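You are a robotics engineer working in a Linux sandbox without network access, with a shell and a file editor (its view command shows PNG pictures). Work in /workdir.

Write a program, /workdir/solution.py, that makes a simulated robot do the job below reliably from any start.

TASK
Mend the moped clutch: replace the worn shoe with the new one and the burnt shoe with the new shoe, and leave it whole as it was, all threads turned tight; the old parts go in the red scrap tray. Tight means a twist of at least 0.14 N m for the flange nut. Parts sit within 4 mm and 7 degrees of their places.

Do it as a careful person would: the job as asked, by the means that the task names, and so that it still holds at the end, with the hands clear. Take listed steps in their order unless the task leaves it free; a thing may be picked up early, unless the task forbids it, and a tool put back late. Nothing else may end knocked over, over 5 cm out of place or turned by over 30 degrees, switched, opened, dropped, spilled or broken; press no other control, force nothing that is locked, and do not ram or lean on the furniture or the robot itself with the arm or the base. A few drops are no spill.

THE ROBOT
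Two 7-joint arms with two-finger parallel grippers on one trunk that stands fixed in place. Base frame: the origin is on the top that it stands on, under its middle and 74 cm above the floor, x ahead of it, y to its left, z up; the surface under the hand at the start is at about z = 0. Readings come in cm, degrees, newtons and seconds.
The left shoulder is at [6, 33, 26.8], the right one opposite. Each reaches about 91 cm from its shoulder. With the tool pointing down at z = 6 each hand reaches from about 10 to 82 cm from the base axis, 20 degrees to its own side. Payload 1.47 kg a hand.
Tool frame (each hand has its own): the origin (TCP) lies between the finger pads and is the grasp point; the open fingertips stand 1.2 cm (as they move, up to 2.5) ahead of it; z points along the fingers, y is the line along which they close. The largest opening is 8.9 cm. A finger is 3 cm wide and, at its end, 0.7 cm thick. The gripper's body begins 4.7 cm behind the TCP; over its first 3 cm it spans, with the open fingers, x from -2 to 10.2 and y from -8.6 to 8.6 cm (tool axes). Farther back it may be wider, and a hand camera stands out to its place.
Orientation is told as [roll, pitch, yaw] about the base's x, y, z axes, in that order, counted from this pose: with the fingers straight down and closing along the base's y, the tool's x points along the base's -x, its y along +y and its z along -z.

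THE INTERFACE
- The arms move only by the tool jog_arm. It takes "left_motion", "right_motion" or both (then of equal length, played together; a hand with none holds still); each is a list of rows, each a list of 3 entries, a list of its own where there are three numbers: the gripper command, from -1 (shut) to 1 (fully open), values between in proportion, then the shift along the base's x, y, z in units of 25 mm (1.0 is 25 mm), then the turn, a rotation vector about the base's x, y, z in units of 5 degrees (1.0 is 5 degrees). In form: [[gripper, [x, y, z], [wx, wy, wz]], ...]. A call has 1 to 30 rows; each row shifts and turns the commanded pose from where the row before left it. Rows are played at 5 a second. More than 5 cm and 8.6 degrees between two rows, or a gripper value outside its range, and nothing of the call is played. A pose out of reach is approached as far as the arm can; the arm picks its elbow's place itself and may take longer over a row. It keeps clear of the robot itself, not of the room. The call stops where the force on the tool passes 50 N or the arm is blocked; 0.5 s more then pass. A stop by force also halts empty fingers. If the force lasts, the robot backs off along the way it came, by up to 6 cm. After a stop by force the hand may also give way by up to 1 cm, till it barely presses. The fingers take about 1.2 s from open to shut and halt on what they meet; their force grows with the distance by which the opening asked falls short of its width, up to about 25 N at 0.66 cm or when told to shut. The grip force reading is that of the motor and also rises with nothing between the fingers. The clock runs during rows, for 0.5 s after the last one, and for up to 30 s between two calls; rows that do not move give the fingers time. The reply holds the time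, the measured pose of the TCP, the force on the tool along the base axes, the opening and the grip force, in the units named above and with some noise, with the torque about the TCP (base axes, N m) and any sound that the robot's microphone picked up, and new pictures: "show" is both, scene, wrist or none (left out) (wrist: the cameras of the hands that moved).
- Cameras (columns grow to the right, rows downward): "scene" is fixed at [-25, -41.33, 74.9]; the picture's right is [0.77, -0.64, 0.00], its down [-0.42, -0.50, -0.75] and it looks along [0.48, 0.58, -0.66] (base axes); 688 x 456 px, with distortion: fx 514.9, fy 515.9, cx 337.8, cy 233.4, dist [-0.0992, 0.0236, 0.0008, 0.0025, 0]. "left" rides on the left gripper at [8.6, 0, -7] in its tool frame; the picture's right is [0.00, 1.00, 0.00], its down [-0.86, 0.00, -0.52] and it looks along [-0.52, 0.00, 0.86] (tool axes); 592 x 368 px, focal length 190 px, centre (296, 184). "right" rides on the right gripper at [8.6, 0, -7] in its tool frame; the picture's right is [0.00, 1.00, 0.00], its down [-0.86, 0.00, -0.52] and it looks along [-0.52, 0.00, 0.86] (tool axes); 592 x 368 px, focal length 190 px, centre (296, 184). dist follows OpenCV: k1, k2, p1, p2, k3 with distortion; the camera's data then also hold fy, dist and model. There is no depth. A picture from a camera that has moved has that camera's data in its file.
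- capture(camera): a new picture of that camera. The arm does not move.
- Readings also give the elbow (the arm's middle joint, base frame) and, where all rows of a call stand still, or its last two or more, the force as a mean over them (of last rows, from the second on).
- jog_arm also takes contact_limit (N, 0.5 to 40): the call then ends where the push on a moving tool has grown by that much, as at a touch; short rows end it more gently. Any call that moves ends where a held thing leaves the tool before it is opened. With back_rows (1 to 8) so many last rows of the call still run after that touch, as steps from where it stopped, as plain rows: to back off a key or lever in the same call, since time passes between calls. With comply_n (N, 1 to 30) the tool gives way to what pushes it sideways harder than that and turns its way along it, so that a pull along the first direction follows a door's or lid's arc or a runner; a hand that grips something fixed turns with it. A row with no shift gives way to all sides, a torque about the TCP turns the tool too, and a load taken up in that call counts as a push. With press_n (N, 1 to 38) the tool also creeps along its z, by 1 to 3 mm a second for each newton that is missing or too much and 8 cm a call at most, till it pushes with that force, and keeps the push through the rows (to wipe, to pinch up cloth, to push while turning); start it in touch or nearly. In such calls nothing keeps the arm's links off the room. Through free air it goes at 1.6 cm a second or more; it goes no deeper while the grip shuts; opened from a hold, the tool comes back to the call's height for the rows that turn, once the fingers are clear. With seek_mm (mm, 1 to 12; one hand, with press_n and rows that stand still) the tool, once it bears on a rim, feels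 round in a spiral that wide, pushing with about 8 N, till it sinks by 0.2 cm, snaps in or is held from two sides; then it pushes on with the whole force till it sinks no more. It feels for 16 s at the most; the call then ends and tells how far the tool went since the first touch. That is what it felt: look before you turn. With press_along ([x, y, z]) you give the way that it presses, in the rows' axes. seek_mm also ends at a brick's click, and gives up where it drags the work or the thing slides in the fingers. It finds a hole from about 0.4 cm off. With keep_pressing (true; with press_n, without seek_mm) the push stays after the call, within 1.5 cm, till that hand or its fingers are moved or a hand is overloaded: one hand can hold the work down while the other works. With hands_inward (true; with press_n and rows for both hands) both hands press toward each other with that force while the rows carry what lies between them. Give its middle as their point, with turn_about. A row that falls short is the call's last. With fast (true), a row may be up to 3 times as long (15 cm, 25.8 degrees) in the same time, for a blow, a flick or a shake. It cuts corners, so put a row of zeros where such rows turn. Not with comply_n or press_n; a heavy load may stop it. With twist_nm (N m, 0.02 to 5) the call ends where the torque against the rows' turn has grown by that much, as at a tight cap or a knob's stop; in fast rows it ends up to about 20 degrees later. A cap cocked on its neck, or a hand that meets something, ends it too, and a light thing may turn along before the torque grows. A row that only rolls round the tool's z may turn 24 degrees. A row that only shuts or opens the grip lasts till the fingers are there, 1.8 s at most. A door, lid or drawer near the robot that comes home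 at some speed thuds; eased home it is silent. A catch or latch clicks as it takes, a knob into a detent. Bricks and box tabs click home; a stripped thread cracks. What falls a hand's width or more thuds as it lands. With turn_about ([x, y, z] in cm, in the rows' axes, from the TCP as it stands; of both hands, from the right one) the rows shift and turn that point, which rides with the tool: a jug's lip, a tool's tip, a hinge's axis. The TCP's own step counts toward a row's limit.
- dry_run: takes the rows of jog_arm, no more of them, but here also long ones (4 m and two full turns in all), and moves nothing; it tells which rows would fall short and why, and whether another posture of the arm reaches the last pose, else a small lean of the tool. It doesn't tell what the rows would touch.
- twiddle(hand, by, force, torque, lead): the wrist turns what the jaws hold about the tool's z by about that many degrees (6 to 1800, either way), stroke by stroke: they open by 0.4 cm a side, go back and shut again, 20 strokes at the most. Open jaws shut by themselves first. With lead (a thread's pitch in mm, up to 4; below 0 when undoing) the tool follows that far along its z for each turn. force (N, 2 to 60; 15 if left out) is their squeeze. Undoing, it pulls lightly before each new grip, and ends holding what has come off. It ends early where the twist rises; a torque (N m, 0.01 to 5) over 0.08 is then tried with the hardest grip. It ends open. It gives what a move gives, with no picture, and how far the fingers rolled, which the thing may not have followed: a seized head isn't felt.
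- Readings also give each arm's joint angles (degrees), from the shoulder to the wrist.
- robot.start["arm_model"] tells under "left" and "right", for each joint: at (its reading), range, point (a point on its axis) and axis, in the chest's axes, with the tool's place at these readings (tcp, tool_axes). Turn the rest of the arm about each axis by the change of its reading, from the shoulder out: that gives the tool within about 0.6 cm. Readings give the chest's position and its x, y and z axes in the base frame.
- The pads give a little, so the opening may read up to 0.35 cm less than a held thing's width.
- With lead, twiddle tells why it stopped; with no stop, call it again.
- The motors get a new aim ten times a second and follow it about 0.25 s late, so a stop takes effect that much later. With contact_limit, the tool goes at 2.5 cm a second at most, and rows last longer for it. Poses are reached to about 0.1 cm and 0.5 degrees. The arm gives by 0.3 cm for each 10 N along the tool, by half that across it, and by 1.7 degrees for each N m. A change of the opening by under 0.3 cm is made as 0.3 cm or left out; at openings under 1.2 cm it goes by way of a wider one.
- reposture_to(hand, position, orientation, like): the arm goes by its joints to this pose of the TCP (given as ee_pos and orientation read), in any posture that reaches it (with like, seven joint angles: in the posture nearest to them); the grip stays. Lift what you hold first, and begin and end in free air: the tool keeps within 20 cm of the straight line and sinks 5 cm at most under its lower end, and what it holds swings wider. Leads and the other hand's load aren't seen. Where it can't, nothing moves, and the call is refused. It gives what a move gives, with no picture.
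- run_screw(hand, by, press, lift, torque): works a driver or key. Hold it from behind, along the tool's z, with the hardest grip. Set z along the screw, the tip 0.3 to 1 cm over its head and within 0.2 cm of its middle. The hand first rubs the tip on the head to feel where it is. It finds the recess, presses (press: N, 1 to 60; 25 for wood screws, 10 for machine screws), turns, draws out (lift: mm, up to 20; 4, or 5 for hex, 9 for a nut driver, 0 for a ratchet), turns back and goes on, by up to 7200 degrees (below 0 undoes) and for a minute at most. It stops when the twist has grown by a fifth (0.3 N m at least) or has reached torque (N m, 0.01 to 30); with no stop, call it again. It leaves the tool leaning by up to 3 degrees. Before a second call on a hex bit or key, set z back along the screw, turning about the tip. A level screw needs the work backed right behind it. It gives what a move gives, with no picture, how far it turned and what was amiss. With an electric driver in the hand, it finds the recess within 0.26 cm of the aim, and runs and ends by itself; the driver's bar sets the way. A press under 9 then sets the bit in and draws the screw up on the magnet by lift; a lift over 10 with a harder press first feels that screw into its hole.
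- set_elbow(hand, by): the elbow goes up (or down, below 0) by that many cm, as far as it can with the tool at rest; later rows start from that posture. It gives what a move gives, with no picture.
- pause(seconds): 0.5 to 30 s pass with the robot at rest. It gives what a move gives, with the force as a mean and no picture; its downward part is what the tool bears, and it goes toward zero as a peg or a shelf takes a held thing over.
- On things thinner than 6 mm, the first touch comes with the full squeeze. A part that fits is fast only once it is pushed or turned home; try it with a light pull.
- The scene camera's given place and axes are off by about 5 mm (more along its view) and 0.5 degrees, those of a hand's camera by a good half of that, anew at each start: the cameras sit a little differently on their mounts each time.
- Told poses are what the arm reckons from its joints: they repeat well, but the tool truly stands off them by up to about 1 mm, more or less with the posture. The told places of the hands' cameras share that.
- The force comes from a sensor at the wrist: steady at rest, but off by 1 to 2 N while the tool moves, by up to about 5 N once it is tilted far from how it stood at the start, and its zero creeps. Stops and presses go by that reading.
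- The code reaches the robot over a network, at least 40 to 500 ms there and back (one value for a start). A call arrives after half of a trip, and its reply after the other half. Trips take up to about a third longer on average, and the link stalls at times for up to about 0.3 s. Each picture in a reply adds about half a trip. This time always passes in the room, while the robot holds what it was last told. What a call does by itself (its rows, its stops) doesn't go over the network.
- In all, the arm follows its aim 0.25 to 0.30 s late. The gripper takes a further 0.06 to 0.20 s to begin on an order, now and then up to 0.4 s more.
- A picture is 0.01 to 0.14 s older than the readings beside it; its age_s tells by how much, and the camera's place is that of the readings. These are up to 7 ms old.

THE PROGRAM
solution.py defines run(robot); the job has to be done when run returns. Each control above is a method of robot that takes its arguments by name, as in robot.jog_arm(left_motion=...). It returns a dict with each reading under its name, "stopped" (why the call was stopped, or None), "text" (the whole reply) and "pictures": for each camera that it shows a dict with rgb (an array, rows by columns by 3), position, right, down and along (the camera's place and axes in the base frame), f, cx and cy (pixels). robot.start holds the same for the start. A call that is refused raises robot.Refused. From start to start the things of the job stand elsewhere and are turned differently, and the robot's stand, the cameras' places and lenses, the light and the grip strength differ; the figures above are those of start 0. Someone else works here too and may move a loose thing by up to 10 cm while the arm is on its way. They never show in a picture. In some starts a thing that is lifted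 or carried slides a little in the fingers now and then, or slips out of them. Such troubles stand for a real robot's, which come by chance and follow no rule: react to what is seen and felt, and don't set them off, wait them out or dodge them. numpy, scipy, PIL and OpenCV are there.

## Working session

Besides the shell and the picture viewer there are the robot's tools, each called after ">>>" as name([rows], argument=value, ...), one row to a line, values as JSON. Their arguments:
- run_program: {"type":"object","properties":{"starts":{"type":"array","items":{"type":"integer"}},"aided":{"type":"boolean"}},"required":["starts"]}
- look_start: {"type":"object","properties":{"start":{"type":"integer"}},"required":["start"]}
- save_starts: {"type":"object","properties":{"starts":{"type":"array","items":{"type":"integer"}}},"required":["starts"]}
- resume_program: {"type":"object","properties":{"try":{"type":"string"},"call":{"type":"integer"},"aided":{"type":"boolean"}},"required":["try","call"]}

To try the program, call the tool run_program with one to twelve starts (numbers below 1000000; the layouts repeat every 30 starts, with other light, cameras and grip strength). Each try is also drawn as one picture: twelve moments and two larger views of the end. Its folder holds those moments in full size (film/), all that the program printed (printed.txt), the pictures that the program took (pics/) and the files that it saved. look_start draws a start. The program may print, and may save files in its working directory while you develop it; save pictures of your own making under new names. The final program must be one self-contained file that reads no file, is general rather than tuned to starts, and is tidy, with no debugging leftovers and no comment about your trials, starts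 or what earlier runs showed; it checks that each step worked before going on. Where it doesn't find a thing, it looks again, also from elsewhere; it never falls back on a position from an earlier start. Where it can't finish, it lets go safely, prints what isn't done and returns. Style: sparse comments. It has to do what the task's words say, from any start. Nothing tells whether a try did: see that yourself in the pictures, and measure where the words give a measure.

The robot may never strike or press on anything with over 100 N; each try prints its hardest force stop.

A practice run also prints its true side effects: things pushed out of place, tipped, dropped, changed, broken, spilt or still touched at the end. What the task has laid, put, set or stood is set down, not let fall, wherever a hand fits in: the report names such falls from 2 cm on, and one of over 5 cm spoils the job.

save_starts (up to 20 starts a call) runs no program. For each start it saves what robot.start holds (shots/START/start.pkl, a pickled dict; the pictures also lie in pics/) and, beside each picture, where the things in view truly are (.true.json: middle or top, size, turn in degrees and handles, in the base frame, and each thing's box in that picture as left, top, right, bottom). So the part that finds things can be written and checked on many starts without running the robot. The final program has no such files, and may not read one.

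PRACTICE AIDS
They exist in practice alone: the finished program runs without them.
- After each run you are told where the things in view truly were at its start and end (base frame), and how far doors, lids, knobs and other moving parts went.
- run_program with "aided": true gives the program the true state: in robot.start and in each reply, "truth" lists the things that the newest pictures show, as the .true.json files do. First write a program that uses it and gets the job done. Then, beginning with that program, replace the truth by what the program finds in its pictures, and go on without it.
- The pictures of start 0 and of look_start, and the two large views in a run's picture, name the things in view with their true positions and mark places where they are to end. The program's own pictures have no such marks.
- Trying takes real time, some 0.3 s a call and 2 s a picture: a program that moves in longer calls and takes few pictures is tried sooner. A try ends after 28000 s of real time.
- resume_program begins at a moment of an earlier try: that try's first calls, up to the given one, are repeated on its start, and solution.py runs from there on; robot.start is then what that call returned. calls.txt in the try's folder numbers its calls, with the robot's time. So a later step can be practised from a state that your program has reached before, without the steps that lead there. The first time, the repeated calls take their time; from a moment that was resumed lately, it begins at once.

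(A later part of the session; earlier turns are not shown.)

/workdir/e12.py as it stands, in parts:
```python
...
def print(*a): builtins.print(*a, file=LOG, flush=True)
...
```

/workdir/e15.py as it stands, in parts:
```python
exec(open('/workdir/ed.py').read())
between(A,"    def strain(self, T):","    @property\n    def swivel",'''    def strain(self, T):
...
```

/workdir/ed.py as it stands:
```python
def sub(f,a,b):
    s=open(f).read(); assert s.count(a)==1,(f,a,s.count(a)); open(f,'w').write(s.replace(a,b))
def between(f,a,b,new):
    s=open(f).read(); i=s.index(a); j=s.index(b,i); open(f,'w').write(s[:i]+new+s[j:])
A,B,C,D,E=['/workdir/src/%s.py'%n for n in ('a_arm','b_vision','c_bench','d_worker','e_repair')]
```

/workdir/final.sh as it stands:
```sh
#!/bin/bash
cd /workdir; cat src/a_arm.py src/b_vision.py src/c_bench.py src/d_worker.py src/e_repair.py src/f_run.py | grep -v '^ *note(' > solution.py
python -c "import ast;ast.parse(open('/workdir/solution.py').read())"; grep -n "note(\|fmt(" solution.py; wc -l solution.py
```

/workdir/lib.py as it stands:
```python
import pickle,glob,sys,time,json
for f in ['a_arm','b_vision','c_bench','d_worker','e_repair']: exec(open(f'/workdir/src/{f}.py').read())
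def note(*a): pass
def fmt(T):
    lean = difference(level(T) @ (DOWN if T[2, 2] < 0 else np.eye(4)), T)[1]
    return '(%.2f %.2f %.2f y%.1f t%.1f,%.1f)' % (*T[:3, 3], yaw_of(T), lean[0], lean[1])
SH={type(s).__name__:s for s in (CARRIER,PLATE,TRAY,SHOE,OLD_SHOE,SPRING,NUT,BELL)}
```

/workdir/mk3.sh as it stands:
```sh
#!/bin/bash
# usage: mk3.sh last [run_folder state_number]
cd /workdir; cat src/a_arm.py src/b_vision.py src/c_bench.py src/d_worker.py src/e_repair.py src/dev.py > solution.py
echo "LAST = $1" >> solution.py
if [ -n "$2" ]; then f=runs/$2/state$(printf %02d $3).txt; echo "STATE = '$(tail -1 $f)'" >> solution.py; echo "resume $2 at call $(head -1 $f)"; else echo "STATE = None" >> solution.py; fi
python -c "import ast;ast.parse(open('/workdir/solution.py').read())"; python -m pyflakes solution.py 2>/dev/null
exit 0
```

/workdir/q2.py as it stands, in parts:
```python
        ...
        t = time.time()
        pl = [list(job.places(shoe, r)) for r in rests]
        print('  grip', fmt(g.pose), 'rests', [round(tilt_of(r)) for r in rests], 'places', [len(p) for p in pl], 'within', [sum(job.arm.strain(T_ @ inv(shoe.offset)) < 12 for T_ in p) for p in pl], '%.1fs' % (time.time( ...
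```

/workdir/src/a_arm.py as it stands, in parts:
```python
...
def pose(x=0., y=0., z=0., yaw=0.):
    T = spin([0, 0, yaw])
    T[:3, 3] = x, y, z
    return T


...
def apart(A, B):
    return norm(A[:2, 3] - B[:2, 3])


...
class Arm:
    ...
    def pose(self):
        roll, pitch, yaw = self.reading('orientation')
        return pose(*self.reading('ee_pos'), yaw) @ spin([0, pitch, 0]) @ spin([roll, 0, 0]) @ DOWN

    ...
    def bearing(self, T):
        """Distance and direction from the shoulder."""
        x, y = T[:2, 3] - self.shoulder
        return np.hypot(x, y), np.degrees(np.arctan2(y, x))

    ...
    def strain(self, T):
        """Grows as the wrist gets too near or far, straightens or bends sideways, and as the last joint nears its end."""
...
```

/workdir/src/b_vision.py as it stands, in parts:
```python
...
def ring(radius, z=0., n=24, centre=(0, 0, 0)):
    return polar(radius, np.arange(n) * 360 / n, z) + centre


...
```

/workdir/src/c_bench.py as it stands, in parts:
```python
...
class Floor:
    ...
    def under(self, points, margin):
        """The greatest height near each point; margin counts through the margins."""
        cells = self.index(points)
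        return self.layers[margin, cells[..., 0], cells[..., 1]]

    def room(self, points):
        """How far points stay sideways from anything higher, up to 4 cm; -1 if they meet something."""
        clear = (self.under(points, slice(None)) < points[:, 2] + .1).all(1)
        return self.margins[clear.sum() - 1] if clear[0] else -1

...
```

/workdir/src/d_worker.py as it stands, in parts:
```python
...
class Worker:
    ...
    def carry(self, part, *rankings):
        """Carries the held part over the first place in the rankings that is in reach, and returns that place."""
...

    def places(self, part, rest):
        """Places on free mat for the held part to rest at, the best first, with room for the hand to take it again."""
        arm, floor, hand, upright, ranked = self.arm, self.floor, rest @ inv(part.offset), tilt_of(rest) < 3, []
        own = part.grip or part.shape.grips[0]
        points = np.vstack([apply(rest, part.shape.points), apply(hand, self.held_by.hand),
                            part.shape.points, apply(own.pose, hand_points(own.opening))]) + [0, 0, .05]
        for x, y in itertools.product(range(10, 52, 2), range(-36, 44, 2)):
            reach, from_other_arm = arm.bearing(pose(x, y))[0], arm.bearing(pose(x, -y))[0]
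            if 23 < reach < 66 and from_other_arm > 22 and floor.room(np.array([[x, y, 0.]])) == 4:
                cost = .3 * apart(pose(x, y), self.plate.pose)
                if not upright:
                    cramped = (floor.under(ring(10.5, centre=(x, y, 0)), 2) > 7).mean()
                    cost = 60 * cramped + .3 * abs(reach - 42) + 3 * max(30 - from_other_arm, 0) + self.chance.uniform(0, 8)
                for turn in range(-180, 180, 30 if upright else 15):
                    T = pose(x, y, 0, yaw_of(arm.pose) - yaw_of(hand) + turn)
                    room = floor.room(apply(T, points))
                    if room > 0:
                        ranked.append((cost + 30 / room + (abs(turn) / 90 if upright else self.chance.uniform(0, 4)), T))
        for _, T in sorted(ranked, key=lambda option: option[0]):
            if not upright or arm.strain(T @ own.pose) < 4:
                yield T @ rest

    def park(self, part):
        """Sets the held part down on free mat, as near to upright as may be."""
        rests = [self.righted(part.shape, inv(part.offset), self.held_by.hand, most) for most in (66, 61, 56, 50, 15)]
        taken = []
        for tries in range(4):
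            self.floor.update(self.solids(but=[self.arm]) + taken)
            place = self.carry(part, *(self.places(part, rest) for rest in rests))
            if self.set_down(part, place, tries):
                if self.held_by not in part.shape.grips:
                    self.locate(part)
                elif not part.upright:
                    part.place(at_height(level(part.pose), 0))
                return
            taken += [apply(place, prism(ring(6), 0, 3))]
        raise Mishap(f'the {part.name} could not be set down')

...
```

```bash
cd /workdir && sed -n 270,282p src/d_worker.py && python - <<'EOF'
exec(open('/workdir/ed.py').read())
sub(D, '''    def places(self, part, rest):
        """Places on free mat for the held part to rest at, the best first, with room for the hand to take it again."""''',
'''    def places(self, part, rest, cramped):
        """Places on free mat for the held part to rest at, the best first, with room for the hand to take it again."""''')
sub(D, '''        for x, y in itertools.product(range(10, 52, 2), range(-36, 44, 2)):
            reach, from_other_arm = arm.bearing(pose(x, y))[0], arm.bearing(pose(x, -y))[0]
            if 23 < reach < 66 and from_other_arm > 22 and floor.room(np.array([[x, y, 0.]])) == 4:
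                cost = .3 * apart(pose(x, y), self.plate.pose)
                if not upright:
                    cramped = (floor.under(ring(10.5, centre=(x, y, 0)), 2) > 7).mean()
                    cost = 60 * cramped + .3 * abs(reach - 42) + 3 * max(30 - from_other_arm, 0) + self.chance.uniform(0, 8)
                for turn in range(-180, 180, 30 if upright else 15):''',
'''        step, least_room, most_strain = (1, 1, 10) if cramped else (2, 4, 4)
        for x, y in itertools.product(range(10, 52, step), range(-36, 44, step)):
            reach, from_other_arm = arm.bearing(pose(x, y))[0], arm.bearing(pose(x, -y))[0]
            if 23 < reach < 66 and from_other_arm > 22 and floor.room(np.array([[x, y, 0.]])) >= least_room:
                cost = .3 * apart(pose(x, y), self.plate.pose)
                if not upright:
                    walled = (floor.under(ring(10.5, centre=(x, y, 0)), 2) > 7).mean()
                    cost = 60 * walled + .3 * abs(reach - 42) + 3 * max(30 - from_other_arm, 0) + self.chance.uniform(0, 8)
                for turn in range(-180, 180, 15 * step if upright else 15):''')
sub(D, "arm.strain(T @ own.pose) < 4:", "arm.strain(T @ own.pose) < most_strain:")
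sub(D, "place = self.carry(part, *(self.places(part, rest) for rest in rests))",
       "place = self.carry(part, *(self.places(part, rest, cramped) for cramped in (False, True) for rest in rests))")
EOF
sed -i 's/job.places(shoe, r))/job.places(shoe, r, True))/' q2.py; python q2.py
```

```text
    def approach(self, part, grips, rise):
        """Brings the hand to rise before the best of the grips that can be had, and returns that grip, if any."""
        arm, options = self.arm, []
        self.floor.update(self.solids(but=[part, part.holder or part]))
        for grip in grips:
            T = part.pose @ grip.pose
            room, strain = self.floor.room(apply(T, grip.hand)), arm.strain(T)
            if room >= 0 and strain < 60:
                doubt = sum(strain + self.chance.uniform(0, 5) for _ in part.missed_at)
                options.append((grip.cost + strain + doubt + 20 * (grip is not part.grip) + 14 / (room + .25), grip))
        for _, grip in sorted(options, key=lambda option: option[0])[:30]:
            T, arm.opening = part.pose @ grip.pose, grip.opening
[('clutch', '(14.52 2.94 -0.02 y-0.0 t0.0,0.0)'), ('scrap tray', '(15.51 -16.52 0.00 y0.0 t0.0,0.0)'), ('new shoe', '(14.02 20.40 0.00 y68.4 t0.0,0.0)'), ('new shoe', '(26.21 -0.17 0.00 y153.9 t0.0,0.0)'), ('worn shoe', '(21.73 -14.70 0.47 y134.8 t0.2,-0.5)'), ('burnt shoe', '(14.52 2.94 3.48 y90.0 t0.0,0.0)'), ('spring', '(26.03 19.95 0.00 y-65.1 t0.0,0.0)'), ('spring', '(34.00 -26.00 0.00 y175.0 t0.0,0.0)'), ('bell', '(37.94 33.96 0.00 y-0.1 t0.0,0.0)'), ('nut', '(24.00 13.91 0.00 y-120.0 t0.0,0.0)'), ('carrier', '(14.52 2.94 -0.02 y-0.0 t0.0,0.0)')]
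[0.15316573 2.0272989  1.4       ] (0.32 3.69 2.75 y175.0 t0.0,0.0)
yaw -27 233
  grip (1.56 3.35 2.29 y155.0 t0.0,0.0) rests [0, 0] places [33, 33] within [np.int64(29), np.int64(29)] 5.0s ['(27.48 27.18 0.20 y-72.0 t0.0,0.0)', '(26.89 28.27 0.20 y-132.0 t0.0,0.0)', '(27.52 28.48 0.20 y-147.0 t0.0,0.0)']
  grip (3.72 0.61 2.29 y110.0 t0.0,0.0) rests [0, 0] places [11, 11] within [np.int64(11), np.int64(11)] 5.0s ['(25.52 5.52 0.20 y-57.0 t0.0,0.0)', '(25.09 5.34 0.20 y-27.0 t0.0,0.0)', '(23.52 6.52 0.20 y-57.0 t0.0,0.0)']
  grip (3.82 -0.34 2.26 y110.0 t14.1,5.1) rests [0, 0] places [21, 21] within [np.int64(20), np.int64(20)] 5.0s ['(26.73 4.89 0.52 y-42.0 t0.0,0.0)', '(26.73 5.89 0.52 y-42.0 t0.0,0.0)', '(25.09 5.34 0.52 y-27.0 t0.0,0.0)']
  grip (3.03 2.12 2.29 y-55.0 t0.0,0.0) rests [0, 0] places [42, 42] within [np.int64(40), np.int64(40)] 5.0s ['(29.52 5.82 0.20 y108.0 t0.0,0.0)', '(30.52 5.82 0.20 y108.0 t0.0,0.0)', '(30.27 8.11 0.20 y138.0 t0.0,0.0)']
  grip (3.46 0.66 2.71 y110.0 t0.0,0.0) rests [0, 0] places [160, 160] within [np.int64(113), np.int64(113)] 5.1s ['(28.00 -29.00 0.00 y-177.0 t0.0,0.0)', '(26.00 11.00 0.00 y-132.0 t0.0,0.0)', '(28.00 -28.00 0.00 y-162.0 t0.0,0.0)']
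yaw 63 25
  grip (1.56 3.35 2.29 y155.0 t0.0,0.0) rests [0, 0] places [33, 33] within [np.int64(29), np.int64(29)] 5.0s ['(27.52 28.48 0.20 y-147.0 t0.0,0.0)', '(26.89 28.27 0.20 y-132.0 t0.0,0.0)', '(27.48 27.18 0.20 y-72.0 t0.0,0.0)']
  grip (3.28 -1.15 3.11 y70.0 t0.0,0.0) rests [0, 0] places [80, 80] within [np.int64(54), np.int64(54)] 5.1s ['(27.00 9.00 0.00 y-162.0 t0.0,0.0)', '(28.00 -28.00 0.00 y-162.0 t0.0,0.0)', '(28.00 -29.00 0.00 y-162.0 t0.0,0.0)']
  grip (3.91 -0.57 3.35 y-70.0 t-14.1,-5.1) rests [0, 0] places [112, 23] within [np.int64(80), np.int64(23)] 5.2s ['(27.00 9.00 0.00 y-162.0 t0.0,0.0)', '(31.00 -28.00 0.00 y-177.0 t0.0,0.0)', '(28.00 -29.00 0.00 y-162.0 t0.0,0.0)']
  grip (1.85 3.28 3.31 y140.0 t-28.9,-34.5) rests [0, 30] places [41, 154] within [np.int64(19), np.int64(140)] 5.3s ['(28.11 6.73 0.00 y48.0 t0.0,0.0)', '(28.66 7.09 0.00 y63.0 t0.0,0.0)', '(28.11 5.73 0.00 y48.0 t0.0,0.0)']
yaw 153 152
  grip (-1.27 3.48 2.29 y20.0 t0.0,0.0) rests [0, 0] places [39, 39] within [np.int64(34), np.int64(34)] 4.7s ['(26.59 23.90 0.20 y-12.0 t0.0,0.0)', '(26.09 24.34 0.20 y-27.0 t0.0,0.0)', '(31.27 -26.89 0.20 y138.0 t0.0,0.0)']
  grip (3.72 0.61 2.29 y-70.0 t0.0,0.0) rests [0, 0] places [44, 44] within [np.int64(44), np.int64(44)] 4.7s ['(25.61 -27.18 0.20 y-87.0 t0.0,0.0)', '(25.61 -28.18 0.20 y-87.0 t0.0,0.0)', '(30.48 6.48 0.20 y123.0 t0.0,0.0)']
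  grip (-1.92 3.24 2.29 y-160.0 t0.0,0.0) rests [0, 0] places [13, 13] within [np.int64(13), np.int64(13)] 4.7s ['(26.82 5.48 0.20 y18.0 t0.0,0.0)', '(27.82 -31.52 0.20 y18.0 t0.0,0.0)', '(26.18 8.52 0.20 y-162.0 t0.0,0.0)']
  grip (-1.70 3.32 2.63 y20.0 t5.1,-14.1) rests [0, 0] places [177, 34] within [np.int64(92), np.int64(13)] 5.0s ['(28.00 -29.00 0.00 y-177.0 t0.0,0.0)', '(28.00 25.00 0.00 y18.0 t0.0,0.0)', '(29.00 7.00 0.00 y78.0 t0.0,0.0)']
  grip (3.72 0.61 2.29 y110.0 t0.0,0.0) rests [0, 0] places [11, 11] within [np.int64(11), np.int64(11)] 4.7s ['(25.52 5.52 0.20 y-57.0 t0.0,0.0)', '(23.52 6.52 0.20 y-57.0 t0.0,0.0)', '(24.52 5.52 0.20 y-57.0 t0.0,0.0)']
yaw -117 96
  grip (0.64 3.64 2.29 y170.0 t0.0,0.0) rests [0, 0] places [33, 33] within [np.int64(29), np.int64(29)] 4.7s ['(28.18 28.52 0.20 y-162.0 t0.0,0.0)', '(27.52 28.48 0.20 y-147.0 t0.0,0.0)', '(27.18 -30.39 0.20 y3.0 t0.0,0.0)']
  grip (2.38 2.83 2.69 y-40.0 t0.0,0.0) rests [0, 0] places [217, 217] within [np.int64(192), np.int64(192)] 5.0s ['(28.00 -29.00 0.00 y-177.0 t0.0,0.0)', '(30.00 29.00 0.00 y123.0 t0.0,0.0)', '(30.00 30.00 0.00 y138.0 t0.0,0.0)']
  grip (0.64 3.64 2.99 y170.0 t0.0,0.0) rests [0, 0] places [354, 354] within [np.int64(354), np.int64(354)] 5.1s ['(28.00 -29.00 0.00 y-177.0 t0.0,0.0)', '(30.00 7.00 0.00 y93.0 t0.0,0.0)', '(25.00 10.00 0.00 y-117.0 t0.0,0.0)']
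  grip (-1.60 3.35 2.25 y20.0 t5.1,-14.1) rests [0, 0] places [36, 36] within [np.int64(15), np.int64(15)] 5.0s ['(26.09 24.34 0.52 y-27.0 t0.0,0.0)', '(26.59 23.90 0.52 y-12.0 t0.0,0.0)', '(28.82 -26.61 0.52 y-177.0 t0.0,0.0)']
  grip (-1.92 3.24 2.99 y-160.0 t0.0,0.0) rests [0, 0] places [266, 266] within [np.int64(202), np.int64(202)] 5.0s ['(28.00 -29.00 0.00 y-177.0 t0.0,0.0)', '(28.00 25.00 0.00 y18.0 t0.0,0.0)', '(26.00 9.00 0.00 y-162.0 t0.0,0.0)']
```

```bash
cd /workdir && cat src/dev.py; head -1 runs/079_start537/state07.txt; ls runs/079_start537/
```

```text
import builtins, pickle, base64, traceback, time, zlib
LOG = open('log.txt', 'w')
CALLS = [0]
CLOCK = [0.]
TRUTH = {}
def fmt(T):
    lean = difference(level(T) @ (DOWN if T[2, 2] < 0 else np.eye(4)), T)[1]
    return '(%.2f %.2f %.2f y%.1f t%.1f,%.1f)' % (*T[:3, 3], yaw_of(T), lean[0], lean[1])
def note(*a):
    out, a = [], list(a)
    while a:
        x = a.pop(0)
        if isinstance(x, Fit):
            T = a.pop(0); s, r = difference(T, x.pose)
            if T[2, 2] < 0: s, r = T[:3, :3].T @ s, T[:3, :3].T @ r
            x = '%s n%d %.2f d%s r%s' % ('ok' if x.good else 'BAD', x.count, x.share, s.round(2), r.round(1))
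        elif isinstance(x, np.ndarray): x = x.round(2)
        elif isinstance(x, float): x = round(x, 2)
        elif isinstance(x, str): x = x.replace('\n', ' | ')
        out.append(x)
    builtins.print('[%d %.0f]' % (CALLS[0], CLOCK[0]), *out, file=LOG, flush=True)
class Spy:
    def __init__(self, robot): self.r = robot; self.start = robot.start; self.Refused = robot.Refused
    def __getattr__(self, name):
        def call(**k):
            CALLS[0] += 1
            job = JOB[0]
            if name == 'jog_arm' and SLIP and job.load and job.arm.held_width and 'contact_limit' not in k and len(k['left_motion']) > 7 and SLIPS.get(id(job.load), 0) < SLIP[0] and RNG.random() < SLIP[1]:
                n = RNG.integers(1, min(len(k['left_motion']), SLIP[2])); SLIPS[id(job.load)] = SLIPS.get(id(job.load), 0) + 1
                rows = k['left_motion'][:n + 3]
                for row in rows[n:]: row[0] = min(1., 2 * (job.arm.width + .8) / OPEN - 1)
                self.r.jog_arm(left_motion=rows); k = dict(left_motion=[[-1, [0, 0, 0], [0, 0, 0]]] * 2); CALLS[0] += 1
                note('INJECT', job.load.name, int(n))
            reply = getattr(self.r, name)(**k)
            CLOCK[0] = reply.get('t', CLOCK[0])
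            if name == 'capture' and k['camera'] == 'left':
                arm = JOB[0].arm
                pickle.dump((reply['pictures']['left'], arm.pose, arm.width, JOB[0].camera_error, [(p.name, type(p.shape).__name__, p.pose, getattr(p.holder, 'name', 'arm' if p.holder else None)) for p in JOB[0].parts], reply.get('truth')), open('c%03d.pkl' % CALLS[0], 'wb'))
                TRUTH['t'] = reply.get('truth')
            if name == 'dry_run' and 'fall short' in reply['text']: note('   short:', reply['text'].split('(row')[1][:70].replace('\n', ' '))
            if name not in ('capture', 'dry_run') and 'passed its limit' in (reply['stopped'] or ''): note('   FORCE', name, reply['stopped'][:110], reply['left_ee_pos'], reply['left_orientation'], reply['left_joint angles'], [(f.name, f.lineno) for f in traceback.extract_stack()][-8:])
            if name == 'jog_arm' and 'contact_limit' in k and VERBOSE: note('   touch', len(k['left_motion']), (reply['stopped'] or '-')[:260], reply['left_ee_pos'], reply['left_orientation'], reply['left_wrist_force'], reply['left_joint angles'])
            if name == 'jog_arm' and reply['stopped'] and 'contact_limit' not in k: note('   STOP', reply['stopped'][:70], reply['left_ee_pos'], reply['left_width'])
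            if name != 'capture' and name != 'dry_run' and 'sound' in reply['text'].lower(): note('   SOUND', [l for l in reply['text'].split('\n') if 'sound' in l.lower()])
            return reply
        return call
_examine = Worker.examine
def examine(self, part, views, reach):
    pickle.dump(dict(views=[(v.rgb.astype(np.uint8), v.camera, v.focal, v.centre, v.fingers) for v in views], reach=reach, k=self.parts.index(part), hills=self.floor.hills.astype(np.float16), truth=TRUTH.get('t'),
                     parts=[(p.name, type(p.shape).__name__, p.pose) for p in self.parts]), open('e%03d.pkl' % CALLS[0], 'wb'))
    T, ok = _examine(self, part, views, reach)
    mid = apply(T, (part.shape.points.min(0) + part.shape.points.max(0)) / 2)
    true = [t for t in TRUTH.get('t') or [] if part.name in t['name'] and 'centre' in t]
    true = min(true, key=lambda t: norm(mid - t['centre'])) if true else None
    note('   found', part.name, ok, mid, 'yaw %.0f tilt %.0f' % (yaw_of(T), tilt_of(T)), 'TRUE', true and (true['centre'], true['yaw'], true.get('tilt')))
    return T, ok
Worker.examine = examine
JOB = [None]
VERBOSE = False
SLIP, SLIPS, RNG = None, {}, np.random.default_rng()
SHAPES = dict(CARRIER=CARRIER, PLATE=PLATE, TRAY=TRAY, SHOE=SHOE, OLD_SHOE=OLD_SHOE, SPRING=SPRING, NUT=NUT, BELL=BELL)
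def save(job, k):
    P = job.parts
    def ref(v):
        if isinstance(v, Part): return ('part', P.index(v))
        if isinstance(v, list) and v and isinstance(v[0], Part): return ('parts', [P.index(p) for p in v])
        return ('plain', v)
    d = dict(step=k, calls=CALLS[0], start={n: job.robot.start[n] for n in ('arm_model', 'chest position', 'chest axes')},
             arm={n: v for n, v in vars(job.arm).items() if n in ('aim', 'opening', 'held_width')},
             hills=job.floor.hills.astype(np.float16),
             parts=[(p.name, [n for n, s in SHAPES.items() if s is p.shape][0], p.offset, p.seat,
                     None if p.grip is None else p.shape.grips.index(p.grip),
                     'arm' if p.holder is job.arm else P.index(p.holder) if p.holder else None) for p in P],
             rest={n: ref(v) for n, v in vars(job).items() if n not in ('robot', 'arm', 'parts', 'floor', 'views', 'held_by', 'chance')})
    open('state%02d.txt' % k, 'w').write('%d\n%s' % (CALLS[0], base64.b64encode(zlib.compress(pickle.dumps(d))).decode()))
def restore(robot, text):
    d = pickle.loads(zlib.decompress(base64.b64decode(text)))
    CALLS[0] = d['calls']
    robot.start = {**robot.pause(seconds=.5), **d['start']}
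    job = Repair(robot); vars(job.arm).update(d['arm'])
    for name, shape, offset, seat, grip, _ in d['parts']:
        p = job.add(name, SHAPES[shape], offset); p.seat = seat; p.grip = None if grip is None else p.shape.grips[grip]
    for p, row in zip(job.parts, d['parts']): p.holder = job.arm if row[5] == 'arm' else None if row[5] is None else job.parts[row[5]]
    for n, (kind, v) in d['rest'].items(): setattr(job, n, job.parts[v] if kind == 'part' else [job.parts[i] for i in v] if kind == 'parts' else v)
    job.camera_error = getattr(job, 'mount', job.camera_error)
    job.floor = Floor.__new__(Floor); job.floor.hills = d['hills'].astype(np.float32); job.floor.update(job.solids())
    return job, d['step'] + 1
def run(robot):
    robot = Spy(robot); t0 = time.time()
    job, first = restore(robot, STATE) if STATE else (Repair(robot), 0)
    JOB[0] = job
    try:
        for k, (name, step) in enumerate(job.steps()):
            if first <= k <= LAST:
                note('=====', k, name, 'real %.0f' % (time.time() - t0))
                job.persist(step); save(job, k)
        job.withdraw(); note('END', 'real %.0f' % (time.time() - t0)); print('END')
    except Exception as e:
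        note('FAILED', repr(e), [(f.name, f.lineno) for f in traceback.extract_tb(e.__traceback__)]); print('FAILED', repr(e))
141
c007.pkl
c010.pkl
c013.pkl
c016.pkl
c019.pkl
c022.pkl
c029.pkl
c032.pkl
c035.pkl
c042.pkl
c060.pkl
c073.pkl
c086.pkl
c099.pkl
c106.pkl
c121.pkl
c130.pkl
c135.pkl
c138.pkl
c141.pkl
c144.pkl
c167.pkl
c179.pkl
c185.pkl
c196.pkl
c206.pkl
c209.pkl
c219.pkl
c229.pkl
c247.pkl
c252.pkl
c259.pkl
c262.pkl
c265.pkl
c277.pkl
c284.pkl
c288.pkl
c304.pkl
c319.pkl
c322.pkl
c325.pkl
c333.pkl
c337.pkl
c340.pkl
c343.pkl
c346.pkl
c353.pkl
c356.pkl
c359.pkl
c362.pkl
c365.pkl
c368.pkl
c371.pkl
c387.pkl
c393.pkl
c404.pkl
c407.pkl
c410.pkl
c416.pkl
c423.pkl
c426.pkl
c429.pkl
c435.pkl
c443.pkl
c446.pkl
c449.pkl
c455.pkl
calls.txt
e346.pkl
e368.pkl
film
film.png
log.txt
pics
printed.txt
solution.py
state00.txt
state01.txt
state02.txt
state03.txt
state04.txt
state05.txt
state06.txt
state07.txt
state08.txt
state09.txt
state10.txt
state11.txt
state12.txt
state13.txt
state14.txt
```

```bash
cd /workdir && cat > q3.py <<'EOF'
exec(open('/workdir/lib.py').read())
import base64, zlib, os
d = pickle.loads(zlib.decompress(base64.b64decode(open('runs/079_start537/state07.txt').read().split('\n')[1])))
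P = [list(r) for r in d['parts']]
P[7][2] = pose(34, -26, 0, 175)
P[2][2] = pose(21.2, 7.3, 0, -27)
d['parts'] = [tuple(r) for r in P]; d['calls'] = 441
d['arm'] = dict(opening=8.9, held_width=0)
os.makedirs('runs/x537', exist_ok=True)
open('runs/x537/state07.txt', 'w').write('441\n' + base64.b64encode(zlib.compress(pickle.dumps(d))).decode())
print(d['step'], [r[0] for r in P], d['rest'].keys(), d['rest']['new'])
EOF
python q3.py; ./mk3.sh 99 x537 7
```

```text
7 ['clutch', 'scrap tray', 'new shoe', 'new shoe', 'worn shoe', 'burnt shoe', 'spring', 'spring', 'bell', 'nut', 'carrier'] dict_keys(['camera_error', 'plate', 'tray', 'new', 'old', 'springs', 'bell', 'nut']) ('parts', [2, 3])
resume x537 at call 441
```

>>> resume_program(try="078_start537", call=441)

```text
start 537: the program ran to its end; ended at 1528 s after 348 calls; force stops 0; side effects: none; picture: runs/080_start537/film.png
truly, at the start (base frame, cm): new shoe middle [25.2, -1.8, 1.4], turned 154.0 degrees; new shoe middle [12.3, 21.4, 1.4], turned 68.0 degrees; blue shoe spring middle [14.3, 0.3, 5.9], turned 175.0 degrees; clutch bell middle [14.5, 3.0, 6.1], turned -90.0 degrees; flange nut middle [14.5, 3.0, 9.3], turned -90.0 degrees; worn shoe middle [16.4, 2.8, 4.9], turned -90.0 degrees; burnt shoe middle [12.6, 3.2, 4.9], turned 90.0 degrees; clutch leaflet middle [43.6, 2.9, 13.3], turned -86.0 degrees; red scrap tray middle [15.5, -16.5, 1.3], turned -90.0 degrees; red plug cap middle [26.4, 43.8, 3.4], turned -90.0 degrees; long head nut middle [21.0, 40.6, 2.1], turned -90.0 degrees
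truly, at the end (base frame, cm): new shoe middle [12.6, 3.1, 4.9], turned 91.0 degrees; new shoe middle [16.4, 2.8, 4.9], turned -90.0 degrees; blue shoe spring middle [14.7, 5.6, 5.9], turned -5.0 degrees; blue shoe spring middle [14.3, 0.2, 5.9], turned 175.0 degrees; clutch bell middle [14.5, 3.0, 6.1], turned -90.0 degrees; flange nut middle [14.5, 3.0, 9.3], turned -97.0 degrees; worn shoe middle [20.8, -16.9, 1.8], turned -76.0 degrees; burnt shoe middle [12.5, -17.3, 1.8], turned -41.0 degrees; red scrap tray top [15.5, -16.7, 0.4], turned -90.0 degrees; red scrap tray middle [15.5, -16.7, 1.3], turned -90.0 degrees; clutch leaflet middle [43.6, 2.9, 13.3], turned -86.0 degrees; thick washer middle [15.8, 40.6, 2.1], turned -90.0 degrees; hollow dowel middle [10.6, 40.6, 1.6], turned -90.0 degrees; long head nut middle [21.0, 40.6, 2.1], turned -90.0 degrees
END
```

```bash
cd /workdir && head -70 runs/080_start537/log.txt | cut -c1-200
```

```text
[442 840] ===== 8 fitting a new shoe for the worn shoe real 1
[443 840]    path 20 
[444 845]    at (24.91 7.95 9.18 y99.7 t0.2,-0.2) [ 81. -18. -30. 158. -15.  39. -16.]
[444 845] approach new shoe 29.1 59 3.0 (24.84 7.94 2.75 y100.0 t0.0,0.0)
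[445 845] refit new shoe BAD n73 0.54 d[ 0.    0.43 -0.  ] r[ 0.   0.  -4.2]
[447 848]    path 19 
[448 852]    at (21.21 7.27 19.00 y-109.3 t0.2,0.0) [ 50. -32.   9. 152.   5.  60. 126.]
[450 852]    path 11 
[451 855]    at (21.19 7.29 18.96 y165.6 t-0.0,-0.1) [ 68. -32.  -8. 153.  -5.  60.  49.]
[453 855]    path 12 
[454 859]    at (21.21 7.30 18.98 y75.6 t0.0,0.0) [ 86. -36. -25. 152. -16.  62. -31.]
[456 859]    path 11 
[457 862]    at (21.18 7.28 18.98 y-9.4 t-0.1,0.1) [ 105.  -43.  -41.  151.  -29.   67. -104.]
[458 862] refit bell BAD n0 0.00 d[0. 0. 0.] r[0. 0. 0.]
[458 862] refit bell ok n75 0.82 d[ 0.02 -0.11  0.01] r[0.  0.  0.3]
[458 862]    found new shoe 1.12 [22.21  9.47  1.96] yaw -24 tilt 9 TRUE None
[458 862]    straighten False (21.18 7.28 18.98 y-9.4 t-0.1,0.1) [ 105.  -43.  -41.  151.  -29.   67. -104.] (21.19 7.29 18.98 y-9.4 t0.0,0.0)
[459 862]    path 1 
[460 871]    at (21.18 7.29 18.99 y-9.2 t-0.1,0.1) [ 105.  -43.  -41.  151.  -29.   67. -104.]
[461 872]    reposture [  82.  -37.  -20.  151.  -14.   67. -117.] [  81.  -34.  -20.  152.  -13.   61. -118.] None
[462 873]    reposture [  59.  -31.    0.  152.    0.   61. -130.] [  60.  -32.   -0.  153.    0.   59. -130.] None
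[463 873]    path 5 
[464 875]    at (20.00 9.69 13.02 y-4.4 t0.2,0.2) [  59.  -32.    0.  163.    0.   49. -126.]
[466 875]    path 7 
[467 877]    at (21.02 7.11 12.96 y47.7 t0.0,0.0) [ 49. -26.  12. 159.   7.  47. -78.]
[469 877]    path 7 
[470 880]    at (23.51 6.42 13.04 y99.7 t-0.1,0.3) [ 37. -22.  20. 155.  10.  47. -32.]
[472 880]    path 7 
[473 882]    at (25.65 8.02 13.02 y151.8 t0.4,-0.0) [ 26. -23.  26. 155.  13.  47.  13.]
[475 882]    path 7 
[476 884]    at (25.76 10.59 13.07 y-156.1 t-0.1,-0.2) [ 17. -30.  32. 158.  21.  50.  56.]
[478 884]    path 7 
[479 887]    at (23.79 12.27 13.00 y-104.3 t0.1,-0.1) [ 10. -41.  42. 162.  32.  56. 100.]
[480 887]    found new shoe 1.12 [22.23  9.48  1.93] yaw -24 tilt 9 TRUE None
[480 887]    straighten False (23.79 12.27 13.00 y-104.3 t0.1,-0.1) [ 10. -41.  42. 162.  32.  56. 100.] (23.77 12.29 13.00 y-104.2 t0.0,0.0)
[481 887]    path 1 
[482 898]    at (23.79 12.28 12.99 y-104.5 t0.1,-0.1) [ 10. -41.  42. 162.  32.  56. 100.]
[483 900]    reposture [ 30. -36.  21. 162.  16.  56. 113.] [ 28. -35.  23. 163.  17.  51. 112.] None
[484 901]    reposture [ 49. -30.   0. 163.   0.  51. 125.] [ 47. -32.   3. 163.   2.  49. 124.] None
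[485 901]    path 23 
[486 906]    at (25.22 6.76 7.74 y84.8 t0.9,7.4) [ 90. -10. -40. 153.  -2.  40. -42.]
[486 906] approach new shoe 29.06 240 2.4 (24.78 6.80 2.78 y85.1 t0.6,7.4)
[489 914] gripped new shoe 2.65 -0.04 [0.3 0.5 1.1]
[491 916]    path 6 6 6 6 6 6 6
[492 918]    at (28.06 2.76 6.11 y55.3 t4.1,-3.2) [ 92.   2. -36. 147.  -7.  34. -63.]
[494 922] set down new shoe 0.04 (25.58 5.44 0.33 y-54.5 t-0.4,0.4) (28.07 2.90 2.66 y55.4 t4.1,-2.8)
[498 927]    path 26 
[499 934]    at (25.60 5.44 18.93 y-104.6 t0.0,0.1) [ 52. -23.   2. 146.   1.  57. 129.]
[501 934]    path 11 
[502 937]    at (25.55 5.42 18.99 y170.3 t0.1,-0.2) [ 66. -24. -10. 146.  -5.  57.  49.]
[504 937]    path 12 
[505 940]    at (25.55 5.44 18.96 y80.3 t0.1,0.2) [ 82. -26. -26. 146. -13.  58. -34.]
[507 940]    path 11 
[508 943]    at (25.54 5.45 18.97 y-4.7 t-0.2,0.1) [  99.  -31.  -41.  145.  -23.   61. -111.]
[509 943] refit bell BAD n0 0.00 d[0. 0. 0.] r[0. 0. 0.]
[509 943] refit bell ok n74 0.69 d[ 0.02 -0.01  0.  ] r[0. 0. 0.]
[509 943]    found new shoe 1.13 [27.23  6.64  1.4 ] yaw -56 tilt 0 TRUE None
[509 943]    straighten False (25.54 5.45 18.97 y-4.7 t-0.2,0.1) [  99.  -31.  -41.  145.  -23.   61. -111.] (25.56 5.44 18.97 y-4.6 t0.0,0.0)
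[510 943]    path 1 
[511 952]    at (25.57 5.44 18.98 y-4.5 t-0.1,0.1) [  99.  -31.  -41.  145.  -23.   61. -111.]
[512 954]    reposture [  77.  -27.  -21.  145.  -11.   61. -120.] [  76.  -25.  -20.  146.  -10.   58. -122.] None
[513 955]    reposture [  55.  -23.    0.  146.    0.   58. -130.] [  55.  -23.   -1.  146.   -0.   57. -130.] None
[514 955]    path 6 
[515 957]    at (26.97 9.01 9.21 y-24.7 t0.0,0.1) [  56.  -15.   -8.  158.   -3.   38. -153.]
[515 957] approach new shoe 39.02 78 3.0 (27.01 8.98 2.75 y-24.6 t0.0,0.0)
[516 957] refit new shoe ok n132 0.99 d[0.03 0.   0.  ] r[ 0.   0.  -0.1]
[519 965] gripped new shoe 2.92 -0.05 [0.1 0.7 0.8]
[520 965]    path 19 4 5 6 6 6 6 6 6 6 6 6 6 6 6 6 6 6 6 6
[521 970]    at (24.27 5.63 6.20 y95.3 t-0.1,-0.0) [ 40.  -8.  16. 157.   4.  30. -32.]
[523 974] set down new shoe 0.04 (27.99 5.98 0.04 y64.2 t0.0,0.0) (24.29 5.69 2.74 y95.2 t-0.1,-0.0)
```

```bash
cd /workdir && ./mk3.sh 99 x537 7 && sed -i 's/for cramped in (False, True)/for cramped in (True,)/' solution.py && grep -n "for cramped" solution.py
```

```text
resume x537 at call 441
1488:            place = self.carry(part, *(self.places(part, rest, cramped) for cramped in (True,) for rest in rests))
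```

>>> resume_program(try="078_start537", call=441)

```text
start 537: the program ran to its end; ended at 1473 s after 308 calls; force stops 0; side effects: none; picture: runs/081_start537/film.png
truly, at the start (base frame, cm): new shoe middle [25.2, -1.8, 1.4], turned 154.0 degrees; new shoe middle [12.3, 21.4, 1.4], turned 68.0 degrees; blue shoe spring middle [14.3, 0.3, 5.9], turned 175.0 degrees; clutch bell middle [14.5, 3.0, 6.1], turned -90.0 degrees; flange nut middle [14.5, 3.0, 9.3], turned -90.0 degrees; worn shoe middle [16.4, 2.8, 4.9], turned -90.0 degrees; burnt shoe middle [12.6, 3.2, 4.9], turned 90.0 degrees; clutch leaflet middle [43.6, 2.9, 13.3], turned -86.0 degrees; red scrap tray middle [15.5, -16.5, 1.3], turned -90.0 degrees; red plug cap middle [26.4, 43.8, 3.4], turned -90.0 degrees; long head nut middle [21.0, 40.6, 2.1], turned -90.0 degrees
truly, at the end (base frame, cm): new shoe middle [12.6, 3.1, 4.9], turned 90.0 degrees; new shoe middle [16.5, 2.8, 4.9], turned -91.0 degrees; blue shoe spring middle [14.7, 5.6, 5.9], turned -5.0 degrees; blue shoe spring middle [14.2, 0.2, 5.9], turned 175.0 degrees; clutch bell middle [14.5, 3.0, 6.1], turned -90.0 degrees; flange nut middle [14.5, 3.0, 9.3], turned -96.0 degrees; worn shoe middle [20.8, -16.9, 1.8], turned -76.0 degrees; burnt shoe middle [13.8, -17.0, 1.8], turned 135.0 degrees; red scrap tray top [15.5, -16.7, 0.4], turned -90.0 degrees; red scrap tray middle [15.5, -16.7, 1.3], turned -90.0 degrees; clutch leaflet middle [43.6, 2.9, 13.3], turned -86.0 degrees; thick washer middle [15.8, 40.6, 2.1], turned -90.0 degrees; hollow dowel middle [10.6, 40.6, 1.6], turned -90.0 degrees; long head nut middle [21.0, 40.6, 2.1], turned -90.0 degrees
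END
```

```bash
cd /workdir && grep -n "approach\|gripped\|set down\|=====\|MISHAP\|DROPPED\|missed\|END" runs/081_start537/log.txt | cut -c1-170 | head -50
```

```text
1:[442 840] ===== 8 fitting a new shoe for the worn shoe real 1
4:[444 845] approach new shoe 29.1 59 3.0 (24.84 7.94 2.75 y100.0 t0.0,0.0)
42:[486 908] approach new shoe 28.98 238 2.75 (25.05 8.37 2.93 y100.2 t-1.5,8.4)
43:[489 915] gripped new shoe 2.97 0.06 [0.1 0.5 1.1]
46:[494 931] set down new shoe 0.14 (28.01 -29.03 0.13 y-174.6 t-0.1,0.1) (25.02 -31.30 2.90 y-49.7 t-2.7,-1.9)
73:[521 974] approach new shoe 11.96 98 3.0 (28.06 -32.91 2.75 y2.5 t0.0,0.0)
75:[525 982] gripped new shoe 3.0 0.09 [0.5 0.8 1.2]
96:[552 1022] ===== 9 scrapping the burnt shoe real 230
106:[571 1048] approach burnt shoe 26.24 3 3.0 (10.20 7.29 6.23 y-152.4 t0.0,0.0)
109:[575 1056] gripped burnt shoe 3.0 -0.06 [1.2 3.4 3.3]
123:[590 1081] set down burnt shoe 0.09 (15.37 -15.90 0.50 y134.5 t0.1,0.0) (12.22 -17.51 3.18 y-60.2 t-1.1,-1.2)
134:[601 1094] ===== 10 fitting a new shoe for the burnt shoe real 334
137:[603 1097] approach new shoe 28.0 73 3.0 (24.30 -3.34 2.75 y148.9 t0.0,0.0)
139:[607 1105] gripped new shoe 3.0 -0.04 [-0.2  1.3  2.1]
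142:[611 1116] set down new shoe 0.01 (23.01 2.96 0.02 y-85.9 t-0.3,0.2) (26.78 2.93 2.72 y-91.0 t-0.2,0.5)
145:[615 1125] approach new shoe 6.95 106 3.0 (26.61 2.14 2.75 y77.1 t0.0,0.0)
147:[621 1135] gripped new shoe 2.97 -0.06 [-0.2  0.6  1.1]
172:[652 1180] ===== 11 hooking a spring on real 447
176:[654 1183] approach spring 4.31 2 1.04 (25.23 21.68 2.72 y114.9 t0.0,0.0)
178:[658 1191] gripped spring 1.05 -0.04 [0.1 0.6 1. ]
194:[671 1208] ===== 12 hooking a spring on real 483
198:[673 1212] approach spring 3.33 2 1.04 (32.11 -25.83 2.72 y175.0 t0.0,0.0)
200:[677 1220] gripped spring 1.05 -0.05 [0.4 0.5 1.1]
225:[702 1248] ===== 13 putting the bell on real 538
228:[704 1252] approach bell 3.29 12 3.1 (37.96 33.85 6.07 y150.2 t0.0,0.0)
230:[708 1261] gripped bell 3.13 -0.07 [-0.4  0.8  2.2]
246:[725 1286] ===== 14 tightening the nut real 592
249:[727 1292] approach nut 4.4 6 1.68 (24.00 13.91 2.80 y-120.0 t0.0,0.0)
251:[731 1300] gripped nut 1.67 -0.04 [0.4 0.4 1.4]
263:[749 1473] END real 861
```

```bash
cd /workdir && ./final.sh && python lint.py; awk 'length > 126' solution.py | wc -l; cp solution.py old/final_5.py; rm -rf old/src_v13; cp -r src old/src_v13; diff old/final_4.py solution.py
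```

```text
1827 solution.py
comment 181 # the elbow is at its end stop
comment 214 # moving the aim part of the way to the reading works off a steady error without hunting
comment 373 # the mat serves as a colour reference
comment 702 # one of them bears a printed label
comment 740 # it slides through the fingers along its arc
comment 1031 # the shoulder unwinds on the way there only if the elbow hangs out
comment 1261 # from a wide opening the fingertips would dig into the mat
comment 1429 # the force reading wanders while the tool leans far
unused local spot score
unused def run
0
1444c1444
<     def places(self, part, rest):
---
>     def places(self, part, rest, cramped):
1450c1450,1451
<         for x, y in itertools.product(range(10, 52, 2), range(-36, 44, 2)):
---
>         step, least_room, most_strain = (1, 1, 10) if cramped else (2, 4, 4)
>         for x, y in itertools.product(range(10, 52, step), range(-36, 44, step)):
1452c1453
<             if 23 < reach < 66 and from_other_arm > 22 and floor.room(np.array([[x, y, 0.]])) == 4:
---
>             if 23 < reach < 66 and from_other_arm > 22 and floor.room(np.array([[x, y, 0.]])) >= least_room:
1455,1457c1456,1458
<                     cramped = (floor.under(ring(10.5, centre=(x, y, 0)), 2) > 7).mean()
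<                     cost = 60 * cramped + .3 * abs(reach - 42) + 3 * max(30 - from_other_arm, 0) + self.chance.uniform(0, 8)
<                 for turn in range(-180, 180, 30 if upright else 15):
---
>                     walled = (floor.under(ring(10.5, centre=(x, y, 0)), 2) > 7).mean()
>                     cost = 60 * walled + .3 * abs(reach - 42) + 3 * max(30 - from_other_arm, 0) + self.chance.uniform(0, 8)
>                 for turn in range(-180, 180, 15 * step if upright else 15):
1463c1464
<             if not upright or arm.strain(T @ own.pose) < 4:
---
>             if not upright or arm.strain(T @ own.pose) < most_strain:
1472c1473
<             place = self.carry(part, *(self.places(part, rest) for rest in rests))
---
>             place = self.carry(part, *(self.places(part, rest, cramped) for cramped in (False, True) for rest in rests))
```

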